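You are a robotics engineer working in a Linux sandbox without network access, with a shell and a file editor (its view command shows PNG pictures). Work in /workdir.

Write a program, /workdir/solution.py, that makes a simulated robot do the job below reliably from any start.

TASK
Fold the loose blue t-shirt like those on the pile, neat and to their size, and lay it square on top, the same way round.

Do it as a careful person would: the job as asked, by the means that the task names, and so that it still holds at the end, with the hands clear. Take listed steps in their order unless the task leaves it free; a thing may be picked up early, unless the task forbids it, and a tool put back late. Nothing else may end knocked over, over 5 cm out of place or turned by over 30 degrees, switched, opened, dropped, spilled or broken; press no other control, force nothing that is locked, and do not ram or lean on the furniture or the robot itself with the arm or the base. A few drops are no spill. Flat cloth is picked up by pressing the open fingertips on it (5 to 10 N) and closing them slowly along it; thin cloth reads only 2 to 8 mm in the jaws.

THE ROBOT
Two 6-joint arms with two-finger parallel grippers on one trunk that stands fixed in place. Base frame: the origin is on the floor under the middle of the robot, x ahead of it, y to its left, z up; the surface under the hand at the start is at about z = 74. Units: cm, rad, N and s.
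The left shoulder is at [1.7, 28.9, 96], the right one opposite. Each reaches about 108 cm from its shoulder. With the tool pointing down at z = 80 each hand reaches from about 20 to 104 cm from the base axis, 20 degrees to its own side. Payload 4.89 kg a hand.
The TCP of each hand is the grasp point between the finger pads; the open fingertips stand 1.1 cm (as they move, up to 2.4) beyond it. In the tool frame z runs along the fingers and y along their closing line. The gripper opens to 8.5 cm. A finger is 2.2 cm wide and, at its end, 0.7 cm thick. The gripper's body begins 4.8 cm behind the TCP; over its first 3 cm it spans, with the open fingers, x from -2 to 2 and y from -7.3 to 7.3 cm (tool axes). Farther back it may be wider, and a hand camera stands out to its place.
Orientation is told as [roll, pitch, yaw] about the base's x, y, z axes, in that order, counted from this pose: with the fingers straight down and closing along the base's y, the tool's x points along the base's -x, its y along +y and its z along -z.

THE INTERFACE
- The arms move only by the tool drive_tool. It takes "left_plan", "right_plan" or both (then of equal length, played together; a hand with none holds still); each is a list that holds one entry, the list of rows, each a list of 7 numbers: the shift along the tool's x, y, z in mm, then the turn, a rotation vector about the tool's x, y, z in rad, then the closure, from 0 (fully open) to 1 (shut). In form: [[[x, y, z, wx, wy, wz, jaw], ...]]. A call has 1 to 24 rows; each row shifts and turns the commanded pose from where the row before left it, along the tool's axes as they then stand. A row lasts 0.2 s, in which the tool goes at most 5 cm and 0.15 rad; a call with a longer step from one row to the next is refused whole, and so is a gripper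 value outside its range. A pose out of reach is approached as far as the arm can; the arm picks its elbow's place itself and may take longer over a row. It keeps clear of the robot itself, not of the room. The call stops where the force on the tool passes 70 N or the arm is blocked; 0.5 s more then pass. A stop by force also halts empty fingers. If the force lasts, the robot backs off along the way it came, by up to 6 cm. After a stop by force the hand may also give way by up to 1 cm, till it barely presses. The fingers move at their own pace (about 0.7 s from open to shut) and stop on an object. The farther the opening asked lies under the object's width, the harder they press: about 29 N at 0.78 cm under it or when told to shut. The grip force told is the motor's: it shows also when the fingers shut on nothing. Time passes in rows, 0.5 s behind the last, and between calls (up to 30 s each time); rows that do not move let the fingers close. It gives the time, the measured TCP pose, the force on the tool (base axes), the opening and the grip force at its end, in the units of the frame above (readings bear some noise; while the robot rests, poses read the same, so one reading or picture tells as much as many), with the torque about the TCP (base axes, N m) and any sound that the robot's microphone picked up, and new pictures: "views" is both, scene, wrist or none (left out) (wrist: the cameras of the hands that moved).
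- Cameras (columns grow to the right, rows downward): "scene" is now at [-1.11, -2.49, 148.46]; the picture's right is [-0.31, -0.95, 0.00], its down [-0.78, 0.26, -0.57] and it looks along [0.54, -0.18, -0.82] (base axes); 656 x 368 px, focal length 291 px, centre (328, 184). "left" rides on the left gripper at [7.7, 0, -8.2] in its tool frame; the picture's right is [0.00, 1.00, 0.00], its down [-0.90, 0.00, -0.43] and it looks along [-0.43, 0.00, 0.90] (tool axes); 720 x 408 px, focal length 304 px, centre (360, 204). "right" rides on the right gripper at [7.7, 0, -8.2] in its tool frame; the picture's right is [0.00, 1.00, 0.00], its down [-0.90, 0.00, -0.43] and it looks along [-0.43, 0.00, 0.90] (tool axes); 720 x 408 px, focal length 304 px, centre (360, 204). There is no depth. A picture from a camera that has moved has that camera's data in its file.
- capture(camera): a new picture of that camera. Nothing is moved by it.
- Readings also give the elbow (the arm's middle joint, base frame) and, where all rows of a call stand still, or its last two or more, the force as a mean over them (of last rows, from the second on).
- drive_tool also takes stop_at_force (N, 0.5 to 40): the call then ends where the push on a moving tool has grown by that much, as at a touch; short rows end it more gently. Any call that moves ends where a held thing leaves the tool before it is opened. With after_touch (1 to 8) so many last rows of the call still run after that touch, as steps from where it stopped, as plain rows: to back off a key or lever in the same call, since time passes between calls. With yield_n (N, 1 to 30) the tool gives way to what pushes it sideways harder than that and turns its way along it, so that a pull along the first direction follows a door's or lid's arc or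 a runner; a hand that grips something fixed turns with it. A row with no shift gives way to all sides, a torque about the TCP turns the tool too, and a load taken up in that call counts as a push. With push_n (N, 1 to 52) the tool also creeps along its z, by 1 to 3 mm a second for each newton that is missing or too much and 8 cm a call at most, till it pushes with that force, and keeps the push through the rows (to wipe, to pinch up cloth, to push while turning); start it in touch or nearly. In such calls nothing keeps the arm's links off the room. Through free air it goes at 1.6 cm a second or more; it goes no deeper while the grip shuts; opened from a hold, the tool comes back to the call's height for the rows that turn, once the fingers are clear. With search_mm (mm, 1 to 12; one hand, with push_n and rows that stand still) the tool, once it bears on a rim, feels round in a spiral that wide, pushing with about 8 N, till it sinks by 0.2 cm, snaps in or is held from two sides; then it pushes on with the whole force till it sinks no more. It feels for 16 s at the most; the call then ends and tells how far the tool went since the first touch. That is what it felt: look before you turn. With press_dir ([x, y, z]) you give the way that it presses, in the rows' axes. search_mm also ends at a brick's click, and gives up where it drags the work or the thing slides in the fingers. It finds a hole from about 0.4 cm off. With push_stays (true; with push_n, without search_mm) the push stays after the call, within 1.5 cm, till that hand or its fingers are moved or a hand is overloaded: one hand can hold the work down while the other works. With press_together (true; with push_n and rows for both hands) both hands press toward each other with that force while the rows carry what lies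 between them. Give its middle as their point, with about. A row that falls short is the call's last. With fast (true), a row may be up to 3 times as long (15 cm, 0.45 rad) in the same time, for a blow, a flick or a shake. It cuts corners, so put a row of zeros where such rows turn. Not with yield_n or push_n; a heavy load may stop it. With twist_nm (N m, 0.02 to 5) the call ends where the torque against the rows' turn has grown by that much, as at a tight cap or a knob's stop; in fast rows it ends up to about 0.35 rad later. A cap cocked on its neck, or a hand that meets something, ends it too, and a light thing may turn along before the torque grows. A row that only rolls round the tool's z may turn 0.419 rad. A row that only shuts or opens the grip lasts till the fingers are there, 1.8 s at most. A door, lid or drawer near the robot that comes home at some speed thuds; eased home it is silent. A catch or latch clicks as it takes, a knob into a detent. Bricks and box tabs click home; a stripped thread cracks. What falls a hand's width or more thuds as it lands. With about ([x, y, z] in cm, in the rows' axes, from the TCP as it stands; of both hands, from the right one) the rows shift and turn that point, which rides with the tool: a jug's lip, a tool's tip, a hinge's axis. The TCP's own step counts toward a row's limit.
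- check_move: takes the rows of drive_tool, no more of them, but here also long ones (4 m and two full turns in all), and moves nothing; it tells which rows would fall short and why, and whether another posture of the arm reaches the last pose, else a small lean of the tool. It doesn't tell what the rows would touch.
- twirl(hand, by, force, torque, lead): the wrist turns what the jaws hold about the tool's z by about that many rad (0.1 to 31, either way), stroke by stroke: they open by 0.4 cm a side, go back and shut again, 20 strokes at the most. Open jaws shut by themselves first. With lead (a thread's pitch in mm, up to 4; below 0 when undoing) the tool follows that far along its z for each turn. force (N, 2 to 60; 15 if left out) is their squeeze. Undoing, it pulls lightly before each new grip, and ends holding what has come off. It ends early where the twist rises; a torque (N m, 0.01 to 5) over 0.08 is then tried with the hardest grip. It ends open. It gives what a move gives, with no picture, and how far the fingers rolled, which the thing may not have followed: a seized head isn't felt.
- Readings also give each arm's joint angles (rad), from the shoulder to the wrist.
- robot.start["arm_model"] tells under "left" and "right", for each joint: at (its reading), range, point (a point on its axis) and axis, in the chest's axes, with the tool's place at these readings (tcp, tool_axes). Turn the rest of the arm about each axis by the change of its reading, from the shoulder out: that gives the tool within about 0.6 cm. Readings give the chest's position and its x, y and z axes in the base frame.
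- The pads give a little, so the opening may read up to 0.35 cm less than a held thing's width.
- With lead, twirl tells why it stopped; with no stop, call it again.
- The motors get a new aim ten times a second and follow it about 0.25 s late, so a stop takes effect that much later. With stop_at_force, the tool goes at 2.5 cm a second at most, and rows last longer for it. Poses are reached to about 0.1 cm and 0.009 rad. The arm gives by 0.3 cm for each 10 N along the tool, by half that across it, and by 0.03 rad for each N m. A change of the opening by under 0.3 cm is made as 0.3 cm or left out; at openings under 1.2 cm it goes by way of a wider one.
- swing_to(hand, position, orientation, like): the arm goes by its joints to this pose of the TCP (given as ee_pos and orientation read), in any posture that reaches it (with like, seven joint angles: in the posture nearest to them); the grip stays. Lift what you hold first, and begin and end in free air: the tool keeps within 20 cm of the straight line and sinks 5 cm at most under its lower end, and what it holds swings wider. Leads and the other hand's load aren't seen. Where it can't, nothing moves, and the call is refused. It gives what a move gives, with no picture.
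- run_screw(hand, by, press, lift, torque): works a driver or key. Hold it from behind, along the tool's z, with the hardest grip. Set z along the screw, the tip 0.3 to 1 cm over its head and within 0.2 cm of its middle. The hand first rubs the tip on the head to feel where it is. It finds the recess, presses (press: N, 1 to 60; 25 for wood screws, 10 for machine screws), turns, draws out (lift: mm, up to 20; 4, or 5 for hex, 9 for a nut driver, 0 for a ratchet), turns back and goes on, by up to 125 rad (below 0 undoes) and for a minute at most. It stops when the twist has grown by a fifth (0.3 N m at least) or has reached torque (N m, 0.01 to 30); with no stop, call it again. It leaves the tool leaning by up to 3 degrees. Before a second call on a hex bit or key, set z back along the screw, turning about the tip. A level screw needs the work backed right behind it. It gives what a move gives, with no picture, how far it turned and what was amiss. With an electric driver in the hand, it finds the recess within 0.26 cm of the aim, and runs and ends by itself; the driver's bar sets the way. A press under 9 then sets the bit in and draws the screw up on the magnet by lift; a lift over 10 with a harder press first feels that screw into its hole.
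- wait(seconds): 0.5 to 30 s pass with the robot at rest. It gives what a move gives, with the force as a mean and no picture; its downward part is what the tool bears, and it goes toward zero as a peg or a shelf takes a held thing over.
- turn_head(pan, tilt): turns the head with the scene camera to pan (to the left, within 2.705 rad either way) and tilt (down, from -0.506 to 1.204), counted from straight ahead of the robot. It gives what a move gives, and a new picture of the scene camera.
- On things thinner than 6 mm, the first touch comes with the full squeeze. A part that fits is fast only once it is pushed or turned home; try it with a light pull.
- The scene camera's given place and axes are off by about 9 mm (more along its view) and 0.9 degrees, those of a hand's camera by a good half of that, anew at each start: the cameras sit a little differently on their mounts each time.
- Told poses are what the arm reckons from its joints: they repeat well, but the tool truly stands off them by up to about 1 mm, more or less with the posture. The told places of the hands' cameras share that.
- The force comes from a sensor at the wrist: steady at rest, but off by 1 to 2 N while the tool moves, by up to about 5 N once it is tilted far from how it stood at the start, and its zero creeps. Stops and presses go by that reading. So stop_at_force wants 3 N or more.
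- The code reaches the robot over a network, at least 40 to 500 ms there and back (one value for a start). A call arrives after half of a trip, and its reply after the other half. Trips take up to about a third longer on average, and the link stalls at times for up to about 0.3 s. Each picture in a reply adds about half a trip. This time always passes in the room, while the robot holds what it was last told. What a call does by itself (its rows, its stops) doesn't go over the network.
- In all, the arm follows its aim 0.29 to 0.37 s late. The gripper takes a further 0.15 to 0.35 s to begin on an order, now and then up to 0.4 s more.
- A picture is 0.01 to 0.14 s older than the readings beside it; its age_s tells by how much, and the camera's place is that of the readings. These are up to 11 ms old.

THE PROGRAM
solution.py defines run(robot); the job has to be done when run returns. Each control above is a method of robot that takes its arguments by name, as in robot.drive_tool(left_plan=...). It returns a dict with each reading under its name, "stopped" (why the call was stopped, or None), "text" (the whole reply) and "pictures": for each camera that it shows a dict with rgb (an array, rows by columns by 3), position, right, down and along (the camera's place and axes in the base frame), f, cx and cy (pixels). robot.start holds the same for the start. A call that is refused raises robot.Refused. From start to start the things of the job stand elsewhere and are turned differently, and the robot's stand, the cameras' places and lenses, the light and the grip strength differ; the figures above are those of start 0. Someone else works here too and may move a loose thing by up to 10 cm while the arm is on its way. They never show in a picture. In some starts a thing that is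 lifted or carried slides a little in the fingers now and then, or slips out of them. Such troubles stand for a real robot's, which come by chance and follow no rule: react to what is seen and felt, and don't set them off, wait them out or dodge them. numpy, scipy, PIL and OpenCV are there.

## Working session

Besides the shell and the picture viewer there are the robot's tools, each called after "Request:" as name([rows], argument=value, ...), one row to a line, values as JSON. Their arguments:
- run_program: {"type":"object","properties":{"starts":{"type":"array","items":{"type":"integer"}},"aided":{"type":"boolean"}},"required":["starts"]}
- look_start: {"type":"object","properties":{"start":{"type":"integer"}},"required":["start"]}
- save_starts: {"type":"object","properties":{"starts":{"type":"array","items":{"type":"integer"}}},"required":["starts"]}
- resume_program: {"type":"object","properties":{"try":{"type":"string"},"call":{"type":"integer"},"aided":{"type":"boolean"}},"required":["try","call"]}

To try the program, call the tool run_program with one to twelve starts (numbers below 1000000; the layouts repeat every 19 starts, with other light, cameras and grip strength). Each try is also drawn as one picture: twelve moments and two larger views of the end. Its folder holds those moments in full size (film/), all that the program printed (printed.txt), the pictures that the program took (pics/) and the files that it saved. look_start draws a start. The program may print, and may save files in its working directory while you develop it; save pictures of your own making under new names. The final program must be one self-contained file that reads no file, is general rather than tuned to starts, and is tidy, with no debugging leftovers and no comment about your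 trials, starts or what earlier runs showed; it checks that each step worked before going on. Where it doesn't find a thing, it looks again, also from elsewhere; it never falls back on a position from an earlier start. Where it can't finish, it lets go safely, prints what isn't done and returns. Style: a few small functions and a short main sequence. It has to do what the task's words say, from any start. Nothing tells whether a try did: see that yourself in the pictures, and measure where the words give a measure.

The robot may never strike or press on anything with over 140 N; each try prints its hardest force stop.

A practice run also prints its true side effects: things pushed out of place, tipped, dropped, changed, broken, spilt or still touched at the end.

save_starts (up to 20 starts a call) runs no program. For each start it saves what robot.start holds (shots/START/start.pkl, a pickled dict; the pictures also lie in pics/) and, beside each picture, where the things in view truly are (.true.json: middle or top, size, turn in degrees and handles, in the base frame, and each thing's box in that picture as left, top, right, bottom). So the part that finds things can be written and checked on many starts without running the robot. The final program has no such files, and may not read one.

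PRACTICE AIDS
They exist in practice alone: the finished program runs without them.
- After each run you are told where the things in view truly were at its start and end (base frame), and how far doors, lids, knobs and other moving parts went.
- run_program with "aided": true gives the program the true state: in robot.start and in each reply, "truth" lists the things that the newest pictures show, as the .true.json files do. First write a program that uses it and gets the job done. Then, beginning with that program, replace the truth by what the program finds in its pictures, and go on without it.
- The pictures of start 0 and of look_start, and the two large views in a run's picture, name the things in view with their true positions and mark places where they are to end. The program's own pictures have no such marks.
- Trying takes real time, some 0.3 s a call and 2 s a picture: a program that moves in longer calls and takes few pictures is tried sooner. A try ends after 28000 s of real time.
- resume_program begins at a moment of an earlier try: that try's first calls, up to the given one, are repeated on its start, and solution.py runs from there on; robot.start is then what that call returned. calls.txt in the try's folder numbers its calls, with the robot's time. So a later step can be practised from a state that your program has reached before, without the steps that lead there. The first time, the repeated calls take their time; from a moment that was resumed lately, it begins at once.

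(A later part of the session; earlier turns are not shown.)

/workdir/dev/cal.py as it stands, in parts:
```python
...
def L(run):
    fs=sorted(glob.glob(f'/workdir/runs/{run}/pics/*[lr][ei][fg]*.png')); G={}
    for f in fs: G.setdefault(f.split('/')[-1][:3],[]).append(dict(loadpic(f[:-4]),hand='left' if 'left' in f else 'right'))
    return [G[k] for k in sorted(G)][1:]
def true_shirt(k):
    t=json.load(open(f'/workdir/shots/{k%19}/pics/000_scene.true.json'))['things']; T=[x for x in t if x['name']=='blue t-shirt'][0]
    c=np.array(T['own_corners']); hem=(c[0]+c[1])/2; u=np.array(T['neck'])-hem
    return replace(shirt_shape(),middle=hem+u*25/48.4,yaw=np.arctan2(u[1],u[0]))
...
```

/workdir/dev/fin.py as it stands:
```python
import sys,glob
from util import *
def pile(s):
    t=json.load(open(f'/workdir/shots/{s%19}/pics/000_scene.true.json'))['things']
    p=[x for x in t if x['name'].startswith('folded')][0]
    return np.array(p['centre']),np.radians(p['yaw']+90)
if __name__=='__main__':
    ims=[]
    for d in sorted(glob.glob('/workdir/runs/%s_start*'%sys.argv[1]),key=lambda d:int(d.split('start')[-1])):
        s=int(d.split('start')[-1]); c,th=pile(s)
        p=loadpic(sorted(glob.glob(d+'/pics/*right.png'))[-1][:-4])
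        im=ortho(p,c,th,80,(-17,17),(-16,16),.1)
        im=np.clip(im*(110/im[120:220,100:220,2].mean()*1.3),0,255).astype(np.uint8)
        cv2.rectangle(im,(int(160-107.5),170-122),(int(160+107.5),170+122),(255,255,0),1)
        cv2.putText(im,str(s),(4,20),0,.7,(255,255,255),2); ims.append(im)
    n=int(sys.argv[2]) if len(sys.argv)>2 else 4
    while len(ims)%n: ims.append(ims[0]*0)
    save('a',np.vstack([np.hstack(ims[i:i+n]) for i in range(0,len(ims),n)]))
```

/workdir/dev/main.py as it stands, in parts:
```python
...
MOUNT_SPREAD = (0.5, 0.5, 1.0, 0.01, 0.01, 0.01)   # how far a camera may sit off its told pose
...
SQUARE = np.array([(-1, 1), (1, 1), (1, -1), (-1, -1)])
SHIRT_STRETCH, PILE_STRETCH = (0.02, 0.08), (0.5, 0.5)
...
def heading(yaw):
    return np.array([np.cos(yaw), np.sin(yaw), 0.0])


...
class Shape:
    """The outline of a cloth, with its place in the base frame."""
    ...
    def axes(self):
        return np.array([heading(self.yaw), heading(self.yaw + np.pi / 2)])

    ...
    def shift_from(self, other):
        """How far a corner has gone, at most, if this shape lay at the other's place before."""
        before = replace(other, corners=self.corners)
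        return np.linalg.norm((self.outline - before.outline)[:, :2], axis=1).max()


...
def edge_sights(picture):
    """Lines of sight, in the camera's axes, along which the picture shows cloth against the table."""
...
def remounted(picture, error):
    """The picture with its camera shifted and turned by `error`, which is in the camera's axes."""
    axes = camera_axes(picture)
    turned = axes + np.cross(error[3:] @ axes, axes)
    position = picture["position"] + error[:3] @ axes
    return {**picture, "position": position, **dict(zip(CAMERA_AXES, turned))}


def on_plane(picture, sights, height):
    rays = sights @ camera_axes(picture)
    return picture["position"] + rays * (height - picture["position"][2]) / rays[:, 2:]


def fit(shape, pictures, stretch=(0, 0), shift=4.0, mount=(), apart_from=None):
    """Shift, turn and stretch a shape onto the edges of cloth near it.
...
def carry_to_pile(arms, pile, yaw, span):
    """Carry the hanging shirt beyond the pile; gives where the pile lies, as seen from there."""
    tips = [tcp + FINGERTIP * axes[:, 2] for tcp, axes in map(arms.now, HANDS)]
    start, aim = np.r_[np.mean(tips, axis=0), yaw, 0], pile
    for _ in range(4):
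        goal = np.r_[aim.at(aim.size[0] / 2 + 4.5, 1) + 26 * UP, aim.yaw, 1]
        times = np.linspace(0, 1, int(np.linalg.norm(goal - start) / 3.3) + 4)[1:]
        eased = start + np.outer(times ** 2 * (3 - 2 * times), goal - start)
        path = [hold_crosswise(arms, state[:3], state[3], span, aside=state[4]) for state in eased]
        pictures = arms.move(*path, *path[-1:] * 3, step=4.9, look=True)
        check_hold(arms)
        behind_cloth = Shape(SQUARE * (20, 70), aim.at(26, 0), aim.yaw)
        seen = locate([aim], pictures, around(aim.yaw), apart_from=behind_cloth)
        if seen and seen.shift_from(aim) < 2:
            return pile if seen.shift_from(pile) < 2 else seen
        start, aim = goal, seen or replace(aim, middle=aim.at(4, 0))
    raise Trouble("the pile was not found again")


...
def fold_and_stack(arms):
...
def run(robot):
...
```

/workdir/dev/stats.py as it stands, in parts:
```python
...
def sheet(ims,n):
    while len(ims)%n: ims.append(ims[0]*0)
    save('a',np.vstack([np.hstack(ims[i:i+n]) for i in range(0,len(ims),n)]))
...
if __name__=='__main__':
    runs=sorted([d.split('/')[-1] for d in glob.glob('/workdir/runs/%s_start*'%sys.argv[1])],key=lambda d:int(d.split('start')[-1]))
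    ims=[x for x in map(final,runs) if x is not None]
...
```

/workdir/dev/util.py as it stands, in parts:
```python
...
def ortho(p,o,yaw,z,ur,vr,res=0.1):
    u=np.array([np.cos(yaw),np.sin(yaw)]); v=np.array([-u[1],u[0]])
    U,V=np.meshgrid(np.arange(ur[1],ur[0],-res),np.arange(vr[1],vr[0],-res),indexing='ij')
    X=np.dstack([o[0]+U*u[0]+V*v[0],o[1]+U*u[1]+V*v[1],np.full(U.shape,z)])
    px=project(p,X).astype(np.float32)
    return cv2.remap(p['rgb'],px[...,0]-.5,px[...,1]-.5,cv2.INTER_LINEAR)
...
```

```bash
cd /workdir/dev && python - <<'EOF'
s=open('main.py').read()
a='''        if seen and seen.shift_from(aim) < 2:
            return pile if seen.shift_from(pile) < 2 else seen
'''
b='''        if seen and abs(seen.yaw - aim.yaw) < 0.1:   # the print gave the direction more exactly
            seen = replace(seen, yaw=aim.yaw)
        if seen and seen.shift_from(aim) < 1.5:
            return pile if seen.shift_from(pile) < 1.5 else seen
'''
assert s.count(a)==1
open('main.py','w').write(s.replace(a,b))
EOF
sed -n 1,60p main.py; echo ......; sed -n 335,600p main.py; python -m pyflakes main.py 2>&1 | head
```

```text
"""Fold the loose t-shirt like those on the pile and lay it square on top of them.

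Each fold is made alike: both hands pinch the crease, lift it until the flap hangs,
and lay the cloth down over the flap, so that the print stays on top. The two sides
are folded on the table; the fold in half ends on the pile.

Lengths are in cm. "Along" runs from hem to collar, "across" to the left of that.
"""
from dataclasses import dataclass, replace

import cv2
import numpy as np
from scipy.optimize import least_squares
from scipy.spatial.transform import Rotation

HANDS = ("left", "right")
SIDE = {"left": 1, "right": -1}
UP = np.array([0.0, 0.0, 1.0])
TABLE = 74.0
TOLERANCE = 2.5       # how far the folded shirt's edges may lie from the pile's

# The robot
FINGERTIP = 2.4       # from the TCP to the end of the fingers
JAW_SPAN = 8.5
EMPTY = 0.13          # fingers closer together than this hold nothing
CAMERA_PITCH = 0.44   # tool pitch at which a hand's camera looks straight down
CAMERA_AXES = ("right", "down", "along")
MOUNT_SPREAD = (0.5, 0.5, 1.0, 0.01, 0.01, 0.01)   # how far a camera may sit off its told pose
SURVEYS = [{"left": (48, 5), "right": (45, -42)},  # (x, y) from where the hands scan the table
           {"left": (62, 8), "right": (62, -38)},
           {"left": (36, 15), "right": (34, -45)}]

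# Outlines, which are stretched to fit by about the given shares of their length and width
HALF_SHIRT = np.array([(-25, 18.25), (4.5, 18.25), (3, 22.2), (12.8, 28.1),
                       (20.5, 15.5), (25, 5.75), (23.7, 3)])
SQUARE = np.array([(-1, 1), (1, 1), (1, -1), (-1, -1)])
SHIRT_STRETCH, PILE_STRETCH = (0.02, 0.08), (0.5, 0.5)

# Folding a side; paths are (outward from the crease, height)
CREASE_INSET = {"left": 1.0, "right": 1.3}   # the fold bulges this far beyond the pinch
FIRST_LIFT, FIRST_DROP = [(0, 3), (-5, 13), (-12, 21)], [(-8, 16), (5, 3)]
SECOND_LIFT, SECOND_DROP = [(0, 3), (-3, 10), (-9, 17), (-17.5, 19.7)], [(-16, 17), (-1, 3)]
MIDLINE = -1          # y at which both hands reach across the shirt alike

# Folding in half; paths are (along, height), over the pile from where the fingers are to end
GRIP_INSET = 3.0      # from the folded sides to the pinches
HALF_LIFT = [(4, 12), (9, 20), (14, 24), (20, 29)]
HALF_DROP = [(24, 21.6), (12.5, 12.6), (3, 4.8), (0, 2.1)]
WITHDRAWAL = [(-2, 5.1), (-1, 11.1)]
LEAN_APART = 0.05                            # rad, keeps the wrists clear of each other
LEAN_ASIDE = {"left": 0.4, "right": 0.15}    # rad, keeps the arms clear of each other at the pile
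LEAN_AHEAD = {"left": 0.5, "right": 0.35}    # rad, keeps them clear of the trunk


class Trouble(Exception):
    """A step that could not be done."""


def heading(yaw):
    return np.array([np.cos(yaw), np.sin(yaw), 0.0])
......
        length = len(next(iter(plans.values())))
        for first in range(0, length, 24):
            views = "wrist" if look and first + 24 >= length else "none"
            self.drive({hand: rows[first:first + 24] for hand, rows in plans.items()}, views=views)
            if self.reply["stopped"]:
                raise Trouble("a move was stopped: " + self.reply["stopped"])
        if any(np.linalg.norm(self.now(hand)[0] - at[hand][0]) > 2 for hand in at):
            raise Trouble("a hand could not reach its place")
        return [remounted({**picture, "hand": hand}, self.mount_errors[hand])
                for hand, picture in self.reply["pictures"].items()] if look else None

    def set_jaws(self, hands, openings, **options):
        """Stand still while the fingers go through these openings, one a row."""
        self.drive({hand: [[0.0] * 6 + [self.closure(x)] for x in openings] for hand in hands}, **options)
        self.opening.update({hand: openings[-1] for hand in hands})

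    def let_go(self, *waypoints):
        """Open a little and draw the fingers off the pinched ridge, through these waypoints."""
        self.set_jaws(waypoints[0], [2.5, 2.5])
        self.move(*waypoints, step=3)


# ---------------------------------------------------------------- the steps

def survey(arms):
    """Find the loose shirt and, roughly, the pile; looks from other places if need be."""
    arms.opening = dict.fromkeys(HANDS, 0.0)
    pictures = []
    for spots in SURVEYS:
        poses = {hand: arms.pose(hand, level(spots[hand], TABLE + 34), 0) for hand in HANDS}
        pictures += arms.move(poses, look=True)
        shirt = locate([shirt_shape()], pictures, around(0, np.pi), stretch=SHIRT_STRETCH)
        if shirt:
            square = Shape(SQUARE * 0.22 * shirt.size[0], (TABLE + 3) * UP)
            pile = search([square], pictures, around(0), apart_from=shirt)
            if pile:
                return shirt, pile
    raise Trouble("the flat shirt and the pile were not both found")


def view_shirt(arms, shirt, height, turn=0.0):
    """Pictures of the shirt's collar end from the left hand and of its hem end from the right."""
    spots = {"left": shirt.at(16, 0), "right": shirt.at(-20, -5)}
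    poses = {hand: arms.pose(hand, level(spots[hand], TABLE + height), shirt.yaw - SIDE[hand] * turn)
             for hand in HANDS}
    return arms.move(poses, look=True)


def calibrate(arms):
    """Find shirt and pile, and learn how the cameras sit from two more looks at the flat shirt."""
    for _ in range(3):
        shirt, pile = survey(arms)
        pictures = view_shirt(arms, shirt, 12, turn=1.3) + view_shirt(arms, shirt, 26)
        shirt = fit(shirt, pictures, SHIRT_STRETCH, mount=MOUNT_SPREAD)
        if shirt.match > 0.9:
            arms.mount_errors = shirt.mount_errors
            return shirt, pile
    raise Trouble("the views of the flat shirt do not agree")


def view_from_above(arms, shape):
    """Two pictures of a folded shirt from the right hand, side by side."""
    axes = arms.tool_axes(0, CAMERA_PITCH, 0)
    return [arms.move({"right": (shape.middle + (9, y, 23), axes)}, look=True)[0] for y in (-2, 10)]


def measure_pile(arms, pile, shirt):
    """Place, size, height and direction of the pile's top shirt."""
    for _ in range(3):
        pictures = view_from_above(arms, pile)
        seen = locate([pile], pictures, around(pile.yaw), apart_from=shirt, stretch=PILE_STRETCH)
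        if seen and np.linalg.norm(seen.middle - pile.middle) < 5:
            printed = read_print(seen, pictures)
            seen = fit(printed, pictures, PILE_STRETCH, apart_from=shirt)
            if seen.match > 0.6:
                return replace(seen, yaw=printed.yaw)
        pile = seen or survey(arms)[1]
    raise Trouble("the pile could not be measured")


def look_at_shirt(arms, shirt, pile):
    """Where the shirt lies now and which of its sides are still open."""
    stages = [shirt_shape(sides, pile.size[1] / 2) for sides in ((1, -1), (1,), (-1,), ())]
    for height in (20, 28, 34):
        pictures = view_shirt(arms, shirt, height)
        seen = locate(stages, pictures, around(shirt.yaw), apart_from=pile, stretch=SHIRT_STRETCH)
        if seen and np.linalg.norm(seen.middle - shirt.middle) < 6:
            return replace(seen, doubted=shirt.doubted and seen.shift_from(shirt) < 1)
        shirt = seen or shirt
    raise Trouble("the shirt does not lie as it should")


def pinch(arms, shirt, above, opening, thickness):
    """Pinch up a ridge of that thickness with each hand; False if the shirt has moved or was missed.

    `above` gives the waypoint at a height over the places to pinch.
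    """
    arms.opening = dict.fromkeys(HANDS, opening)
    seen = fit(shirt, arms.move(above(7), above(0.7), look=True), shift=0.3)
    if not shirt.doubted and (seen.match < 0.8 or np.linalg.norm(seen.middle - shirt.middle) > 0.9):
        arms.move(above(7))
        return False
    closing = [opening] * 3 + [*np.linspace(opening, 1.4, int(opening / 0.9) + 1)[1:], 0.0]
    arms.set_jaws(HANDS, closing, push_n=7)
    for force in (8.5, 10):
        if hands := [hand for hand in HANDS if arms.width(hand) < thickness]:
            high, middle, low = ({hand: above(height)[hand] for hand in hands} for height in (8, 4, 0.7))
            arms.let_go(high)
            arms.opening.update(dict.fromkeys(hands, opening))
            arms.move(middle, low)
            arms.set_jaws(hands, closing, push_n=force)
    if min(map(arms.width, HANDS)) < EMPTY:
        arms.let_go(above(8))
        return False
    return True


def check_hold(arms):
    for hand in HANDS:
        if arms.width(hand) < EMPTY:
            raise Trouble(f"the cloth slipped out of the {hand} hand")


def fold_side(arms, shirt, pile):
    """Fold an open side under, at the pile's width; gives where the shirt should lie then."""
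    if len(shirt.open_sides) == 2:   # the first fold also draws the shirt in front of the robot
        side = 1 if shirt.middle[1] < MIDLINE else -1
        drag = np.clip(abs(shirt.middle[1] - MIDLINE) + 2, 6, 16)
        lift, drop = FIRST_LIFT, FIRST_DROP
    else:
        side, drag = shirt.open_sides[0], 1
        lift, drop = SECOND_LIFT, SECOND_DROP
    along, outward = shirt.axes[0], side * shirt.axes[1]
    ends = {"left": 0.36 * shirt.size[0], "right": -0.44 * shirt.size[0]}
    spots = {hand: shirt.at(ends[hand], side * (pile.size[1] / 2 - CREASE_INSET[hand])) for hand in HANDS}

    def crease_at(out, height, stretch=0.3):
        lean = {"left": np.zeros(3), "right": 0.022 * max(height - 3, 0) * heading(-1.8)}
        tips = {hand: spots[hand] + out * outward + stretch * SIDE[hand] * along for hand in HANDS}
        return {hand: arms.pose(hand, level(tips[hand], TABLE + height), shirt.yaw, lean[hand])
                for hand in HANDS}

    if not pinch(arms, shirt, lambda height: crease_at(0, height, 0), opening=3.6, thickness=0.28):
        return replace(shirt, doubted=True)
    for path, step in ((lift, 2.5), (drop + [(drag, 1)], 2.0)):
        arms.move(*(crease_at(*point) for point in path), step=step)
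        check_hold(arms)
    arms.let_go(crease_at(drag + 2, 4), crease_at(drag + 2, 10))
    return replace(shirt, middle=shirt.middle + (drag - 1) * outward, doubted=False)


def hold_crosswise(arms, middle, yaw, span, aside=0.0, ahead=0.0):
    """The waypoint at which the hands hold a crease across the shirt, `span` from its middle.

    `aside` and `ahead` go from 0 to 1 as the wrists take up the leans that they need at the pile.
    """
    along, across = heading(yaw), heading(yaw + np.pi / 2)
    waypoint = {}
    for hand, side in SIDE.items():
        lean = ((1 - aside) * side * LEAN_APART + aside * LEAN_ASIDE[hand]) * across
        lean += ahead * LEAN_AHEAD[hand] * along
        waypoint[hand] = arms.pose(hand, middle + side * span * across, yaw - side * np.pi / 2, lean)
    return waypoint


def lift_by_middle(arms, strip):
    """Lift the shirt by its middle, so that it hangs folded in half; gives the hands' span or None."""
    def crease_at(along, height, span):
        return hold_crosswise(arms, level(strip.at(along, 0), TABLE + height), strip.yaw, span)

    span = strip.size[1] / 2 - GRIP_INSET
    arms.move(crease_at(0, 14, span + 10))
    if not pinch(arms, strip, lambda height: crease_at(0, height, span), opening=5.3, thickness=0.55):
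        return None
    span += 0.2
    arms.move(*(crease_at(*point, span) for point in HALF_LIFT), step=2)
    check_hold(arms)
    return span


def carry_to_pile(arms, pile, yaw, span):
    """Carry the hanging shirt beyond the pile; gives where the pile lies, as seen from there."""
    tips = [tcp + FINGERTIP * axes[:, 2] for tcp, axes in map(arms.now, HANDS)]
    start, aim = np.r_[np.mean(tips, axis=0), yaw, 0], pile
    for _ in range(4):
        goal = np.r_[aim.at(aim.size[0] / 2 + 4.5, 1) + 26 * UP, aim.yaw, 1]
        times = np.linspace(0, 1, int(np.linalg.norm(goal - start) / 3.3) + 4)[1:]
        eased = start + np.outer(times ** 2 * (3 - 2 * times), goal - start)
        path = [hold_crosswise(arms, state[:3], state[3], span, aside=state[4]) for state in eased]
        pictures = arms.move(*path, *path[-1:] * 3, step=4.9, look=True)
        check_hold(arms)
        behind_cloth = Shape(SQUARE * (20, 70), aim.at(26, 0), aim.yaw)
        seen = locate([aim], pictures, around(aim.yaw), apart_from=behind_cloth)
        if seen and abs(seen.yaw - aim.yaw) < 0.1:   # the print gave the direction more exactly
            seen = replace(seen, yaw=aim.yaw)
        if seen and seen.shift_from(aim) < 1.5:
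            return pile if seen.shift_from(pile) < 1.5 else seen
        start, aim = goal, seen or replace(aim, middle=aim.at(4, 0))
    raise Trouble("the pile was not found again")


def lay_on_pile(arms, pile, span):
    """Draw the hanging shirt down onto the pile, hem half first, and let go at the pile's fold."""
    def crease_at(along, height, ahead=1):
        middle = pile.at(1.7 - pile.size[0] / 2 + along, 1 - 0.7 * ahead) + height * UP
        return hold_crosswise(arms, middle, pile.yaw, span, aside=1, ahead=ahead)

    arms.move(*(crease_at(*point, ahead) for point, ahead in zip(HALF_DROP, (0, 0.6, 1, 1))), step=2)
    check_hold(arms)
    arms.let_go(*(crease_at(*point) for point in WITHDRAWAL))


def check_result(arms, pile):
    """Take the hands away and compare the folded shirt's edges with the pile's."""
    arms.opening = dict.fromkeys(HANDS, 0.0)
    arms.move({"left": arms.pose("left", level(SURVEYS[0]["left"], TABLE + 30), 0)})
    top = replace(pile, middle=pile.middle + 3 * UP)
    seen = fit(top, view_from_above(arms, top), PILE_STRETCH)
    off = np.abs((seen.outline - top.outline) @ pile.axes.T).max()
    if seen.match < 0.5 or off > TOLERANCE:
        raise Trouble(f"the shirt does not lie square on the pile ({off:.1f} cm off)")
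    print(f"Done: the shirt lies folded on the pile, its edges within {off:.1f} cm of the pile's.")


def release_safely(arms):
    """Lower whatever is held, let go of it and raise the hands."""
    def lowest():
        return min(arms.now(hand)[0][2] for hand in HANDS) - TABLE

    if any(EMPTY < arms.width(hand) < 1.5 for hand in HANDS):
        arms.move(arms.shifted(min(12 - lowest(), 0) * UP), step=2)
    arms.let_go(arms.shifted(max(21 - lowest(), 0) * UP))


def fold_and_stack(arms):
    shirt, pile = calibrate(arms)
    pile = measure_pile(arms, pile, shirt)
    for _ in range(9):
        shirt = look_at_shirt(arms, shirt, pile)
        if shirt.open_sides:
            shirt = fold_side(arms, shirt, pile)
        elif span := lift_by_middle(arms, shirt):
            pile = carry_to_pile(arms, pile, shirt.yaw, span)
            lay_on_pile(arms, pile, span)
            return check_result(arms, pile)
        else:
            shirt = replace(shirt, doubted=True)
    raise Trouble("the shirt could not be folded")


def run(robot):
    arms = Arms(robot)
    try:
        fold_and_stack(arms)
    except (Trouble, robot.Refused) as trouble:
        print(f"Not done: {trouble}.")
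        try:
            release_safely(arms)
        except (Trouble, robot.Refused) as trouble:
            print(f"The hands are not clear: {trouble}.")
python3.13: No module named pyflakes
```

```bash
cd /workdir/dev && echo ASIDE; python fake.py 'LEAN_ASIDE=dict(left=.05,right=-.05)' | tail -8 | cut -c1-200; echo AHEAD; python fake.py 'LEAN_AHEAD=dict(left=0,right=0)' | tail -8| cut -c1-200; cp main.py /tmp/m.py; sed -i 's/0.022 \* max/0.0 * max/' main.py; echo SIDE; python fake.py | tail -12| cut -c1-200; cp /tmp/m.py main.py; sed -n 275,335p main.py
```

```text
ASIDE
12 
13 wall 6.5 carry_to_pile@[ 62 -61 106] | wall 6.6 lay_on_pile@[ 62 -61 104]
14 wall 6.8 carry_to_pile@[ 74 -45 106] | wall 5.8 lay_on_pile@[ 54 -47  86] | wall 6.0 lay_on_pile>let_go@[ 49 -48  83] | wall 6.0 check_result@[ 49 -48  91]
15 
16 
17 
18 wall 9.0 lay_on_pile@[ 62 -58 104]
min {'wrists': 11.7, 'upper': 16.3, 'fore': 16.8, 'wall': 5.4, 'cam': 5.1, 'back': 10.5, 'reach': -0.0, 'elbow': 3.2, 'roll': 3.9}
AHEAD
12 wrists 12.9 lay_on_pile@[ 41 -68  82] | wrists 12.7 lay_on_pile>let_go@[ 40 -68  83] | upper 13.2 lay_on_pile@[ 41 -68  82] | upper 11.6 lay_on_pile>let_go@[ 39 -68  87] | upper 14.1 check_result@[
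13 
14 
15 wrists 12.3 lay_on_pile@[ 29 -55  82] | wrists 11.7 lay_on_pile>let_go@[ 28 -55  87] | upper 11.9 lay_on_pile@[ 29 -55  82] | upper 10.0 lay_on_pile>let_go@[ 28 -55  87] | upper 14.4 check_result@[
16 wrists 12.6 lay_on_pile>let_go@[ 29 -52  87] | upper 14.0 lay_on_pile@[ 31 -52  82] | upper 11.9 lay_on_pile>let_go@[ 29 -52  87] | elbow 0.7 lay_on_pile@[ 31 -52  82] | elbow 0.7 lay_on_pile>let_g
17 wrists 11.4 lay_on_pile@[ 37 -61  82] | wrists 11.0 lay_on_pile>let_go@[ 36 -61  87] | upper 12.3 lay_on_pile@[ 37 -61  82] | upper 11.1 lay_on_pile>let_go@[ 36 -61  87] | upper 14.0 check_result@[
18 
min {'wrists': 9.8, 'upper': 8.9, 'fore': 16.8, 'wall': 8.8, 'cam': 7.1, 'back': 10.5, 'reach': -0.0, 'elbow': 0.5, 'roll': 1.8}
SIDE
8 wall 8.9 carry_to_pile@[ 64 -55 106] | wall 8.8 lay_on_pile@[ 64 -55 104]
9 fore 13.8 fold_side@[46  9 97] | fore 15.6 fold_side>let_go@[46  8 86]
10 
11 
12 fore 14.1 fold_side@[40  8 96]
13 
14 fore 16.1 fold_side>pinch@[44  7 83] | fore 10.7 fold_side@[44 14 97] | fore 14.4 fold_side>let_go@[43 10 86] | fore 15.5 look_at_shirt@[44  7 88]
15 
16 
17 
18 fore 15.9 fold_side@[34  6 97]
min {'wrists': 13.0, 'upper': 17.4, 'fore': 10.7, 'wall': 8.8, 'cam': 7.2, 'back': 10.5, 'reach': -0.0, 'elbow': 2.8, 'roll': 4.3}
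    def __init__(self, robot):
        self.robot = robot
        self.reply = start = robot.start
        self.opening = {hand: start[hand + "_gripper_width"] for hand in HANDS}
        self.mount_errors = dict.fromkeys(HANDS, np.zeros(6))
        self.shoulder = {hand: np.add(start["chest position"], start["arm_model"][hand]["point"][0])
                         for hand in HANDS}

    @staticmethod
    def tool_axes(roll, pitch, yaw):
        return Rotation.from_euler("xyz", (roll, pitch, yaw)).as_matrix() * (-1, 1, -1)

    def now(self, hand):
        return np.array(self.reply[hand + "_ee_pos"]), self.tool_axes(*self.reply[hand + "_orientation"])

    def width(self, hand):
        return self.reply[hand + "_gripper_width"]

    def pose(self, hand, tip, yaw, lean=np.zeros(3)):
        """Fingers down at tip, the wrist leaning by `lean` and toward its shoulder as reach demands."""
        inward = (self.shoulder[hand] - tip) * (1, 1, 0)
        inward /= np.linalg.norm(inward)
        for extra in np.arange(0, 1.15, 0.01):
            total = lean + extra * inward
            axes = Rotation.from_rotvec(np.cross(UP, total)).as_matrix() @ self.tool_axes(0, 0, yaw)
            x, y, z = tip - 26.6 * axes[:, 2] - self.shoulder[hand]
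            out = np.sqrt(max(x * x + y * y - 13.4 ** 2, 0))
            if np.hypot(out - 10 * np.cos(total @ inward), z - 10 * np.sin(total @ inward)) < 80:
                break
        return tip - FINGERTIP * axes[:, 2], axes

    def shifted(self, offset):
        return {hand: (self.now(hand)[0] + offset, self.now(hand)[1]) for hand in HANDS}

    def rows(self, hand, start, goal, count):
        """Equal rows that take a hand from one pose to another."""
        turn = Rotation.from_matrix(start[1].T @ goal[1]).as_rotvec() / count
        shift = 10 * (goal[0] - start[0]) / count
        return [[*map(float, shift @ start[1] @ Rotation.from_rotvec(k * turn).as_matrix()),
                 *map(float, turn), self.closure(self.opening[hand])] for k in range(count)]

    @staticmethod
    def closure(opening):
        return float(np.clip(1 - opening / JAW_SPAN, 0, 1))

    def drive(self, plans, **options):
        self.reply = self.robot.drive_tool(**{hand + "_plan": [rows] for hand, rows in plans.items()},
                                           **options)

    def move(self, *waypoints, step=4.5, look=False):
        """Go through the waypoints, `step` cm a row; gives the hands' pictures if told to look."""
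        at = {hand: self.now(hand) for hand in waypoints[0]}
        plans = {hand: [] for hand in at}
        for goal in waypoints:
            shift = max(np.linalg.norm(goal[hand][0] - at[hand][0]) for hand in at)
            turn = max(Rotation.from_matrix(at[hand][1].T @ goal[hand][1]).magnitude() for hand in at)
            count = int(max(shift / step, turn / 0.14)) + 1
            for hand in at:
                plans[hand] += self.rows(hand, at[hand], goal[hand], count)
            at = goal
        length = len(next(iter(plans.values())))
```

```bash
cd /workdir/dev && python - <<'EOF'
s=open('main.py').read()
def sub(a,b):
    global s
    assert s.count(a)==1,(s.count(a),a)
    s=s.replace(a,b)
sub('''LEAN_ASIDE = {"left": 0.4, "right": 0.15}    # rad, keeps the arms clear of each other at the pile
LEAN_AHEAD = {"left": 0.5, "right": 0.35}    # rad, keeps them clear of the trunk
''','''LEAN_ASIDE = {"left": 0.4, "right": 0.15}    # rad, keeps them clear of the wall beside the pile
LEAN_AHEAD = {"left": 0.5, "right": 0.35}    # rad, keeps them clear of the right upper arm
''')
sub('''MIDLINE = -1          # y at which both hands reach across the shirt alike
''','''MIDLINE = -1          # y toward which the first fold draws the shirt
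LEAN_AWAY = np.array([-0.005, -0.0214, 0])   # rad per cm of lift, keeps the right wrist off the left arm
''')
sub('''"right": 0.022 * max(height - 3, 0) * heading(-1.8)}''','''"right": max(height - 3, 0) * LEAN_AWAY}''')
sub('''JAW_SPAN = 8.5
''','''JAW_SPAN = 8.5
HAND_LENGTH = 26.6    # from the wrist to the end of the fingers
WRIST_OUT, WRIST_ASIDE = 10.0, 13.4   # offsets between the wrist and the end of the forearm
REACH = 80.0          # of upper arm and forearm, with the elbow still bent
''')
sub('''            x, y, z = tip - 26.6 * axes[:, 2] - self.shoulder[hand]
            out = np.sqrt(max(x * x + y * y - 13.4 ** 2, 0))
            if np.hypot(out - 10 * np.cos(total @ inward), z - 10 * np.sin(total @ inward)) < 80:
''','''            x, y, z = tip - HAND_LENGTH * axes[:, 2] - self.shoulder[hand]
            out, tilt = np.sqrt(max(x * x + y * y - WRIST_ASIDE ** 2, 0)), total @ inward
            if np.hypot(out - WRIST_OUT * np.cos(tilt), z - WRIST_OUT * np.sin(tilt)) < REACH:
''')
sub('''    if len(shirt.open_sides) == 2:   # the first fold also draws the shirt in front of the robot
''','''    if len(shirt.open_sides) == 2:
''')
sub('''def fold_and_stack(arms):
''','''def fold_and_stack(arms):
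    """Look before each fold, and make the one that the shirt needs next."""
''')
open('main.py','w').write(s)
EOF
python fake.py | tail -1; cp main.py ../solution.py; python -m py_compile ../solution.py; grep -n -E 'open\(|pickle|truth|log\(|VAR' ../solution.py
cat > fstats.py <<'EOF'
import glob,sys
from stats import *
from cal import true_shirt
from multiprocessing import Pool
def go(run,res=.11):
    s=int(run.split('start')[-1]); c,th=tp(s); G=L(run)
    m=fit(true_shirt(s),G[1]+G[2],SHIRT_STRETCH,mount=MOUNT_SPREAD).mount_errors
    P=[remounted(g[0],m['right']) for g in G[-2:] if len(g)==1]
    if len(P)<2: return '%d unfinished'%s,None
    fr=Shape(SQUARE*(12.2,10.75),np.array([*c[:2],80.3]),th); loc=lambda p:(np.array(p)-fr.middle)@fr.axes.T
    q=loc(np.vstack([on_plane(p,edge_sights(p),80.3) for p in P])); q=q[(abs(q)<17).all(1)]
    wid=lambda a,b:np.ptp(np.percentile(q[(q[:,0]>a)&(q[:,0]<b),1],[3,97]))
    u=np.percentile(q[:,0],[1,99.5]); v=np.percentile(q[:,1],[.5,99.5])
    line='%d/%-2d u %.1f %.1f v %.1f %.1f size %.1f x %.1f fold-end width %.1f worst edge %.1f'%(s,s%19,*u,*v,np.ptp(u),np.ptp(v),wid(-10.5,-7),max(abs(abs(u)-12.2).max(),abs(abs(v)-10.75).max()))
    ims=[ortho(p,c,th,80.8,(-15,16),(-14,14),res) for p in P]
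    g=[(abs(x[:100].astype(int)[...,2]-x[:100,:,0])<12).sum() for x in ims]; im=ims[int(np.argmin(g))]
    h,w=im.shape[:2]; im=np.clip(im*(160/im[h//3:2*h//3,w//3:2*w//3,2].mean()),0,255).astype(np.uint8)
    cv2.rectangle(im,(int((14-10.75)/res),int((16-12.2)/res)),(int((14+10.75)/res),int((16+12.2)/res)),(255,255,0),1)
    cv2.putText(im,'%d/%d'%(s,s%19),(4,20),0,.6,(255,255,255),2); return line,im
runs=sorted([d.split('/')[-1] for d in glob.glob('/workdir/runs/%s_start*'%sys.argv[1])],key=lambda d:int(d.split('start')[-1]))
with Pool() as p: R=p.map(go,runs)
for l,_ in R: print(l)
sheet([i for _,i in R if i is not None],6)
EOF
```

```text
min {'wrists': 13.0, 'upper': 17.4, 'fore': 16.8, 'wall': 8.8, 'cam': 7.2, 'back': 10.5, 'reach': -0.0, 'elbow': 2.8, 'roll': 4.3}
```

Request:
run_program(starts=[507,508,509,510,511,512,513,514,515,516,517,518], aided=false)

```text
start 507: the program ran to its end; ended at 107 s after 32 calls; force stops 0; side effects: none; picture: runs/020_start507/film.png
truly, at the start (base frame, cm): blue t-shirt middle [60.3, -1.2, 74.2], its own corners (two of the hem, then the upper outer ends) [[29.7, 7.2, 74.2], [42.1, -27.1, 74.3], [81.6, -22.7, 74.3], [63.0, 28.9, 74.3]], the middle of its top edge [81.4, 6.4, 74.2], 100% lying open; puncture caddy middle [44.0, 48.5, 75.5], turned -90.0 degrees; folded blue t-shirt middle [49.0, -50.9, 77.1], turned -107.0 degrees; folded blue t-shirt middle [50.0, -50.9, 75.0], turned -110.0 degrees
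truly, at the end (base frame, cm): blue t-shirt middle [48.5, -50.7, 79.2], its own corners (two of the hem, then the upper outer ends) [[61.4, -49.4, 78.9], [58.1, -61.3, 78.7], [54.7, -50.0, 79.5], [52.0, -52.7, 78.6]], the middle of its top edge [59.8, -54.0, 78.7], 29% lying open; folded blue t-shirt middle [49.0, -50.9, 77.1], turned -107.0 degrees; folded blue t-shirt middle [50.0, -50.9, 75.0], turned -110.0 degrees
Done: the shirt lies folded on the pile, its edges within 1.1 cm of the pile's.

start 508: the program ran to its end; ended at 113 s after 31 calls; force stops 0; side effects: none; picture: runs/020_start508/film.png
truly, at the start (base frame, cm): blue t-shirt middle [66.7, 9.5, 74.2], its own corners (two of the hem, then the upper outer ends) [[41.4, 28.6, 74.2], [40.1, -7.8, 74.3], [78.4, -18.4, 74.3], [80.3, 36.4, 74.3]], the middle of its top edge [89.1, 8.7, 74.2], 100% lying open; folded blue t-shirt middle [58.3, -40.6, 77.1], turned -85.0 degrees; folded blue t-shirt middle [59.5, -39.8, 75.0], turned -87.0 degrees; puncture caddy middle [54.0, 58.5, 75.5], turned -90.0 degrees; caddy leaflet middle [88.9, 70.0, 87.3], turned -90.0 degrees; glue tube middle [65.5, 76.0, 78.0], turned -90.0 degrees; patch tin middle [57.5, 76.0, 76.8], turned -90.0 degrees
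truly, at the end (base frame, cm): blue t-shirt middle [57.9, -40.5, 79.3], its own corners (two of the hem, then the upper outer ends) [[68.7, -35.2, 79.1], [70.6, -44.5, 78.9], [62.8, -40.2, 78.6], [64.7, -42.2, 79.4]], the middle of its top edge [69.6, -39.7, 78.9], 28% lying open; folded blue t-shirt middle [58.3, -40.6, 77.1], turned -85.0 degrees; folded blue t-shirt middle [59.5, -39.8, 75.0], turned -87.0 degrees
Done: the shirt lies folded on the pile, its edges within 0.7 cm of the pile's.

start 509: the program ran to its end; ended at 121 s after 31 calls; force stops 0; side effects: none; picture: runs/020_start509/film.png
truly, at the start (base frame, cm): blue t-shirt middle [60.3, 0.5, 74.2], its own corners (two of the hem, then the upper outer ends) [[29.2, 6.8, 74.2], [43.8, -26.6, 74.3], [82.9, -19.6, 74.3], [61.0, 30.7, 74.3]], the middle of its top edge [80.9, 9.4, 74.2], 100% lying open; folded blue t-shirt middle [38.8, -48.5, 77.1], turned -88.0 degrees; folded blue t-shirt middle [39.6, -48.0, 75.0], turned -91.0 degrees; puncture caddy middle [44.0, 48.5, 75.5], turned -90.0 degrees
truly, at the end (base frame, cm): blue t-shirt middle [37.8, -48.1, 79.3], its own corners (two of the hem, then the upper outer ends) [[49.5, -42.4, 79.0], [50.5, -52.8, 79.3], [42.4, -47.1, 78.6], [42.2, -52.3, 79.5]], the middle of its top edge [49.6, -47.4, 78.9], 27% lying open; folded blue t-shirt middle [38.8, -48.5, 77.1], turned -88.0 degrees; folded blue t-shirt middle [39.6, -48.0, 75.0], turned -91.0 degrees
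Done: the shirt lies folded on the pile, its edges within 1.1 cm of the pile's.

start 510: the program ran to its end; ended at 108 s after 31 calls; force stops 0; side effects: none; picture: runs/020_start510/film.png
truly, at the start (base frame, cm): blue t-shirt middle [58.0, 1.3, 74.2], its own corners (two of the hem, then the upper outer ends) [[27.0, 7.9, 74.2], [41.3, -25.7, 74.3], [80.5, -19.0, 74.2], [58.9, 31.5, 74.3]], the middle of its top edge [78.6, 10.1, 74.2], 100% lying open; puncture caddy middle [44.0, 48.5, 75.5], turned -90.0 degrees; folded blue t-shirt middle [40.0, -46.2, 77.1], turned -87.0 degrees; folded blue t-shirt middle [41.0, -45.6, 75.0], turned -90.0 degrees; caddy leaflet middle [78.8, 60.0, 87.3], turned -90.0 degrees
truly, at the end (base frame, cm): blue t-shirt middle [39.0, -46.3, 79.3], its own corners (two of the hem, then the upper outer ends) [[50.7, -40.7, 78.8], [51.8, -51.6, 78.7], [43.7, -44.9, 78.8], [43.0, -49.3, 79.3]], the middle of its top edge [50.8, -45.5, 79.0], 28% lying open; folded blue t-shirt middle [40.0, -46.2, 77.1], turned -87.0 degrees; folded blue t-shirt middle [41.0, -45.6, 75.0], turned -90.0 degrees
Done: the shirt lies folded on the pile, its edges within 1.3 cm of the pile's.

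start 511: the program ran to its end; ended at 100 s after 31 calls; force stops 0; side effects: none; picture: runs/020_start511/film.png
truly, at the start (base frame, cm): blue t-shirt middle [50.6, -1.8, 74.2], its own corners (two of the hem, then the upper outer ends) [[23.1, 14.0, 74.2], [26.4, -22.3, 74.3], [65.7, -28.0, 74.3], [60.7, 26.7, 74.3]], the middle of its top edge [72.9, 0.2, 74.2], 100% lying open; puncture caddy middle [44.0, 48.5, 75.5], turned -90.0 degrees; folded blue t-shirt middle [45.3, -53.2, 77.1], turned -78.0 degrees; folded blue t-shirt middle [46.3, -51.9, 75.0], turned -80.0 degrees; caddy leaflet middle [78.9, 60.0, 87.3], turned -90.0 degrees
truly, at the end (base frame, cm): blue t-shirt middle [44.6, -53.4, 79.4], its own corners (two of the hem, then the upper outer ends) [[55.3, -46.4, 78.7], [58.5, -58.0, 78.7], [49.4, -48.6, 79.5], [48.7, -54.1, 78.8]], the middle of its top edge [56.2, -50.9, 78.8], 28% lying open; folded blue t-shirt middle [45.2, -53.2, 77.1], turned -78.0 degrees; folded blue t-shirt middle [46.3, -51.9, 75.0], turned -80.0 degrees
Done: the shirt lies folded on the pile, its edges within 0.6 cm of the pile's.

start 512: the program ran to its end; ended at 111 s after 31 calls; force stops 0; side effects: none; picture: runs/020_start512/film.png
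truly, at the start (base frame, cm): blue t-shirt middle [56.8, 2.5, 74.2], its own corners (two of the hem, then the upper outer ends) [[31.3, 21.3, 74.2], [30.4, -15.2, 74.3], [68.9, -25.2, 74.3], [70.1, 29.6, 74.3]], the middle of its top edge [79.2, 2.0, 74.2], 100% lying open; folded blue t-shirt middle [47.3, -50.4, 77.1], turned -96.0 degrees; folded blue t-shirt middle [48.2, -50.7, 75.0], turned -99.0 degrees; puncture caddy middle [44.0, 48.5, 75.5], turned -90.0 degrees
truly, at the end (base frame, cm): blue t-shirt middle [46.5, -50.1, 79.3], its own corners (two of the hem, then the upper outer ends) [[58.8, -46.7, 78.9], [57.5, -59.8, 79.1], [52.0, -50.5, 78.6], [50.9, -54.1, 79.1]], the middle of its top edge [58.4, -50.6, 78.7], 29% lying open; folded blue t-shirt middle [47.3, -50.4, 77.1], turned -96.0 degrees; folded blue t-shirt middle [48.2, -50.7, 75.0], turned -99.0 degrees
Done: the shirt lies folded on the pile, its edges within 1.0 cm of the pile's.

start 513: the program ran to its end; ended at 113 s after 31 calls; force stops 0; side effects: none; picture: runs/020_start513/film.png
truly, at the start (base frame, cm): blue t-shirt middle [59.1, -13.7, 74.2], its own corners (two of the hem, then the upper outer ends) [[30.8, 0.8, 74.2], [35.9, -35.3, 74.3], [75.5, -39.1, 74.3], [67.8, 15.3, 74.3]], the middle of its top edge [81.3, -10.5, 74.2], 100% lying open; folded blue t-shirt middle [46.0, -52.5, 77.1], turned -66.0 degrees; folded blue t-shirt middle [46.8, -51.6, 75.0], turned -69.0 degrees
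truly, at the end (base frame, cm): blue t-shirt middle [45.2, -53.0, 79.4], its own corners (two of the hem, then the upper outer ends) [[54.3, -44.9, 78.9], [59.0, -54.7, 78.7], [49.1, -47.5, 79.7], [49.3, -51.2, 79.1]], the middle of its top edge [55.9, -48.0, 78.5], 28% lying open; folded blue t-shirt middle [46.0, -52.5, 77.1], turned -66.0 degrees; folded blue t-shirt middle [46.8, -51.6, 75.0], turned -69.0 degrees
Done: the shirt lies folded on the pile, its edges within 0.8 cm of the pile's.

start 514: the program ran to its end; ended at 110 s after 31 calls; force stops 0; side effects: none; picture: runs/020_start514/film.png
truly, at the start (base frame, cm): blue t-shirt middle [56.3, -4.0, 74.2], its own corners (two of the hem, then the upper outer ends) [[27.1, 8.5, 74.2], [34.6, -27.2, 74.3], [74.3, -28.3, 74.3], [63.0, 25.5, 74.3]], the middle of its top edge [78.2, 0.6, 74.2], 100% lying open; folded blue t-shirt middle [41.0, -47.1, 77.1], turned -100.0 degrees; folded blue t-shirt middle [42.0, -47.5, 75.0], turned -103.0 degrees; puncture caddy middle [44.0, 48.5, 75.5], turned -90.0 degrees; caddy leaflet middle [78.9, 60.0, 87.3], turned -90.0 degrees
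truly, at the end (base frame, cm): blue t-shirt middle [40.2, -47.1, 79.3], its own corners (two of the hem, then the upper outer ends) [[53.0, -44.6, 78.9], [50.9, -57.2, 78.7], [46.5, -45.1, 79.7], [44.8, -47.7, 78.7]], the middle of its top edge [52.0, -49.2, 78.6], 29% lying open; folded blue t-shirt middle [41.0, -47.1, 77.1], turned -100.0 degrees; folded blue t-shirt middle [42.0, -47.5, 75.0], turned -103.0 degrees
Done: the shirt lies folded on the pile, its edges within 0.7 cm of the pile's.

start 515: the program ran to its end; ended at 101 s after 31 calls; force stops 0; side effects: none; picture: runs/020_start515/film.png
truly, at the start (base frame, cm): blue t-shirt middle [60.3, 2.7, 74.2], its own corners (two of the hem, then the upper outer ends) [[30.6, 14.0, 74.2], [39.6, -21.4, 74.3], [79.3, -20.7, 74.3], [65.8, 32.4, 74.3]], the middle of its top edge [82.0, 8.3, 74.2], 100% lying open; folded blue t-shirt middle [42.1, -43.6, 77.1], turned -72.0 degrees; folded blue t-shirt middle [43.0, -42.3, 75.0], turned -75.0 degrees; caddy leaflet middle [78.9, 60.0, 87.3], turned -90.0 degrees; puncture caddy middle [44.0, 48.5, 75.5], turned -90.0 degrees; glue tube middle [55.5, 66.0, 78.0], turned -90.0 degrees
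truly, at the end (base frame, cm): blue t-shirt middle [41.5, -43.5, 79.3], its own corners (two of the hem, then the upper outer ends) [[51.0, -34.9, 79.0], [55.2, -45.4, 78.8], [45.4, -41.5, 78.6], [47.3, -44.8, 79.1]], the middle of its top edge [52.8, -39.6, 78.9], 28% lying open; folded blue t-shirt middle [42.1, -43.6, 77.1], turned -72.0 degrees; folded blue t-shirt middle [43.0, -42.3, 75.0], turned -75.0 degrees
Done: the shirt lies folded on the pile, its edges within 0.9 cm of the pile's.

start 516: the program ran to its end; ended at 113 s after 31 calls; force stops 0; side effects: none; picture: runs/020_start516/film.png
truly, at the start (base frame, cm): blue t-shirt middle [57.0, -10.9, 74.2], its own corners (two of the hem, then the upper outer ends) [[28.8, 3.7, 74.2], [33.7, -32.4, 74.3], [73.2, -36.4, 74.3], [65.9, 18.0, 74.3]], the middle of its top edge [79.2, -7.9, 74.2], 100% lying open; folded blue t-shirt middle [52.7, -49.5, 77.1], turned -89.0 degrees; folded blue t-shirt middle [53.5, -49.0, 75.0], turned -92.0 degrees; puncture caddy middle [44.0, 43.5, 75.5], turned -90.0 degrees; caddy leaflet middle [78.9, 55.0, 87.3], turned -90.0 degrees
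truly, at the end (base frame, cm): blue t-shirt middle [52.4, -49.5, 79.3], its own corners (two of the hem, then the upper outer ends) [[64.0, -46.4, 79.1], [64.7, -56.0, 79.4], [57.5, -45.6, 79.5], [57.6, -52.8, 78.6]], the middle of its top edge [64.4, -49.2, 79.0], 28% lying open; folded blue t-shirt middle [52.7, -49.5, 77.1], turned -89.0 degrees; folded blue t-shirt middle [53.5, -49.0, 75.0], turned -92.0 degrees
Done: the shirt lies folded on the pile, its edges within 0.8 cm of the pile's.

start 517: the program ran to its end; ended at 100 s after 31 calls; force stops 0; side effects: none; picture: runs/020_start517/film.png
truly, at the start (base frame, cm): blue t-shirt middle [57.6, 2.0, 74.2], its own corners (two of the hem, then the upper outer ends) [[27.1, 11.0, 74.2], [38.7, -23.5, 74.3], [78.3, -20.0, 74.2], [60.9, 32.0, 74.3]], the middle of its top edge [78.8, 9.1, 74.2], 100% lying open; folded blue t-shirt middle [49.3, -45.3, 77.1], turned -58.0 degrees; folded blue t-shirt middle [49.8, -44.4, 75.0], turned -61.0 degrees; puncture caddy middle [44.0, 48.5, 75.5], turned -90.0 degrees
truly, at the end (base frame, cm): blue t-shirt middle [48.6, -45.8, 79.4], its own corners (two of the hem, then the upper outer ends) [[56.2, -35.7, 79.0], [61.8, -43.6, 79.0], [52.1, -41.6, 78.7], [53.8, -46.1, 79.9]], the middle of its top edge [58.7, -39.5, 78.8], 28% lying open; folded blue t-shirt middle [49.3, -45.3, 77.1], turned -58.0 degrees; folded blue t-shirt middle [49.8, -44.4, 75.0], turned -61.0 degrees
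Done: the shirt lies folded on the pile, its edges within 1.1 cm of the pile's.

start 518: the program ran to its end; ended at 109 s after 31 calls; force stops 0; side effects: none; picture: runs/020_start518/film.png
truly, at the start (base frame, cm): blue t-shirt middle [54.3, 10.9, 74.2], its own corners (two of the hem, then the upper outer ends) [[28.6, 29.5, 74.2], [28.1, -7.0, 74.3], [66.6, -16.7, 74.3], [67.4, 38.2, 74.3]], the middle of its top edge [76.7, 10.6, 74.2], 100% lying open; folded blue t-shirt middle [50.5, -39.5, 77.1], turned -65.0 degrees; folded blue t-shirt middle [51.3, -38.7, 75.0], turned -67.0 degrees; puncture caddy middle [44.0, 58.5, 75.5], turned -90.0 degrees; caddy leaflet middle [78.8, 70.0, 87.3], turned -90.0 degrees
truly, at the end (base frame, cm): blue t-shirt middle [50.1, -39.5, 79.2], its own corners (two of the hem, then the upper outer ends) [[58.0, -29.6, 79.1], [64.7, -40.8, 79.0], [53.7, -35.8, 78.6], [56.6, -40.2, 79.1]], the middle of its top edge [60.6, -33.9, 78.9], 29% lying open; folded blue t-shirt middle [50.5, -39.5, 77.1], turned -65.0 degrees; folded blue t-shirt middle [51.3, -38.7, 75.0], turned -67.0 degrees
Done: the shirt lies folded on the pile, its edges within 0.9 cm of the pile's.
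```

```bash
cd /workdir/dev && python fstats.py 020
```

```text
507/13 u -12.1 12.2 v -11.7 12.1 size 24.3 x 23.8 fold-end width 20.3 worst edge 1.4
508/14 u -11.9 12.5 v -11.3 12.1 size 24.5 x 23.3 fold-end width 19.6 worst edge 1.3
509/15 u -12.3 12.2 v -10.6 11.8 size 24.5 x 22.4 fold-end width 19.1 worst edge 1.1
510/16 u -12.8 12.1 v -11.7 11.5 size 24.9 x 23.1 fold-end width 20.1 worst edge 0.9
511/17 u -11.9 12.3 v -11.2 10.9 size 24.2 x 22.1 fold-end width 19.6 worst edge 0.4
512/18 u -12.4 12.1 v -11.3 12.2 size 24.5 x 23.5 fold-end width 19.4 worst edge 1.5
513/0  u -12.3 12.2 v -11.4 11.2 size 24.4 x 22.6 fold-end width 19.6 worst edge 0.7
514/1  u -12.2 12.3 v -11.9 10.6 size 24.5 x 22.5 fold-end width 19.8 worst edge 1.1
515/2  u -12.1 12.5 v -10.9 11.8 size 24.6 x 22.6 fold-end width 19.3 worst edge 1.0
516/3  u -11.4 13.1 v -11.2 11.3 size 24.5 x 22.5 fold-end width 19.2 worst edge 0.9
517/4  u -12.4 12.4 v -10.9 10.8 size 24.9 x 21.7 fold-end width 19.3 worst edge 0.2
518/5  u -11.9 12.8 v -11.3 11.7 size 24.7 x 23.0 fold-end width 19.8 worst edge 1.0
```

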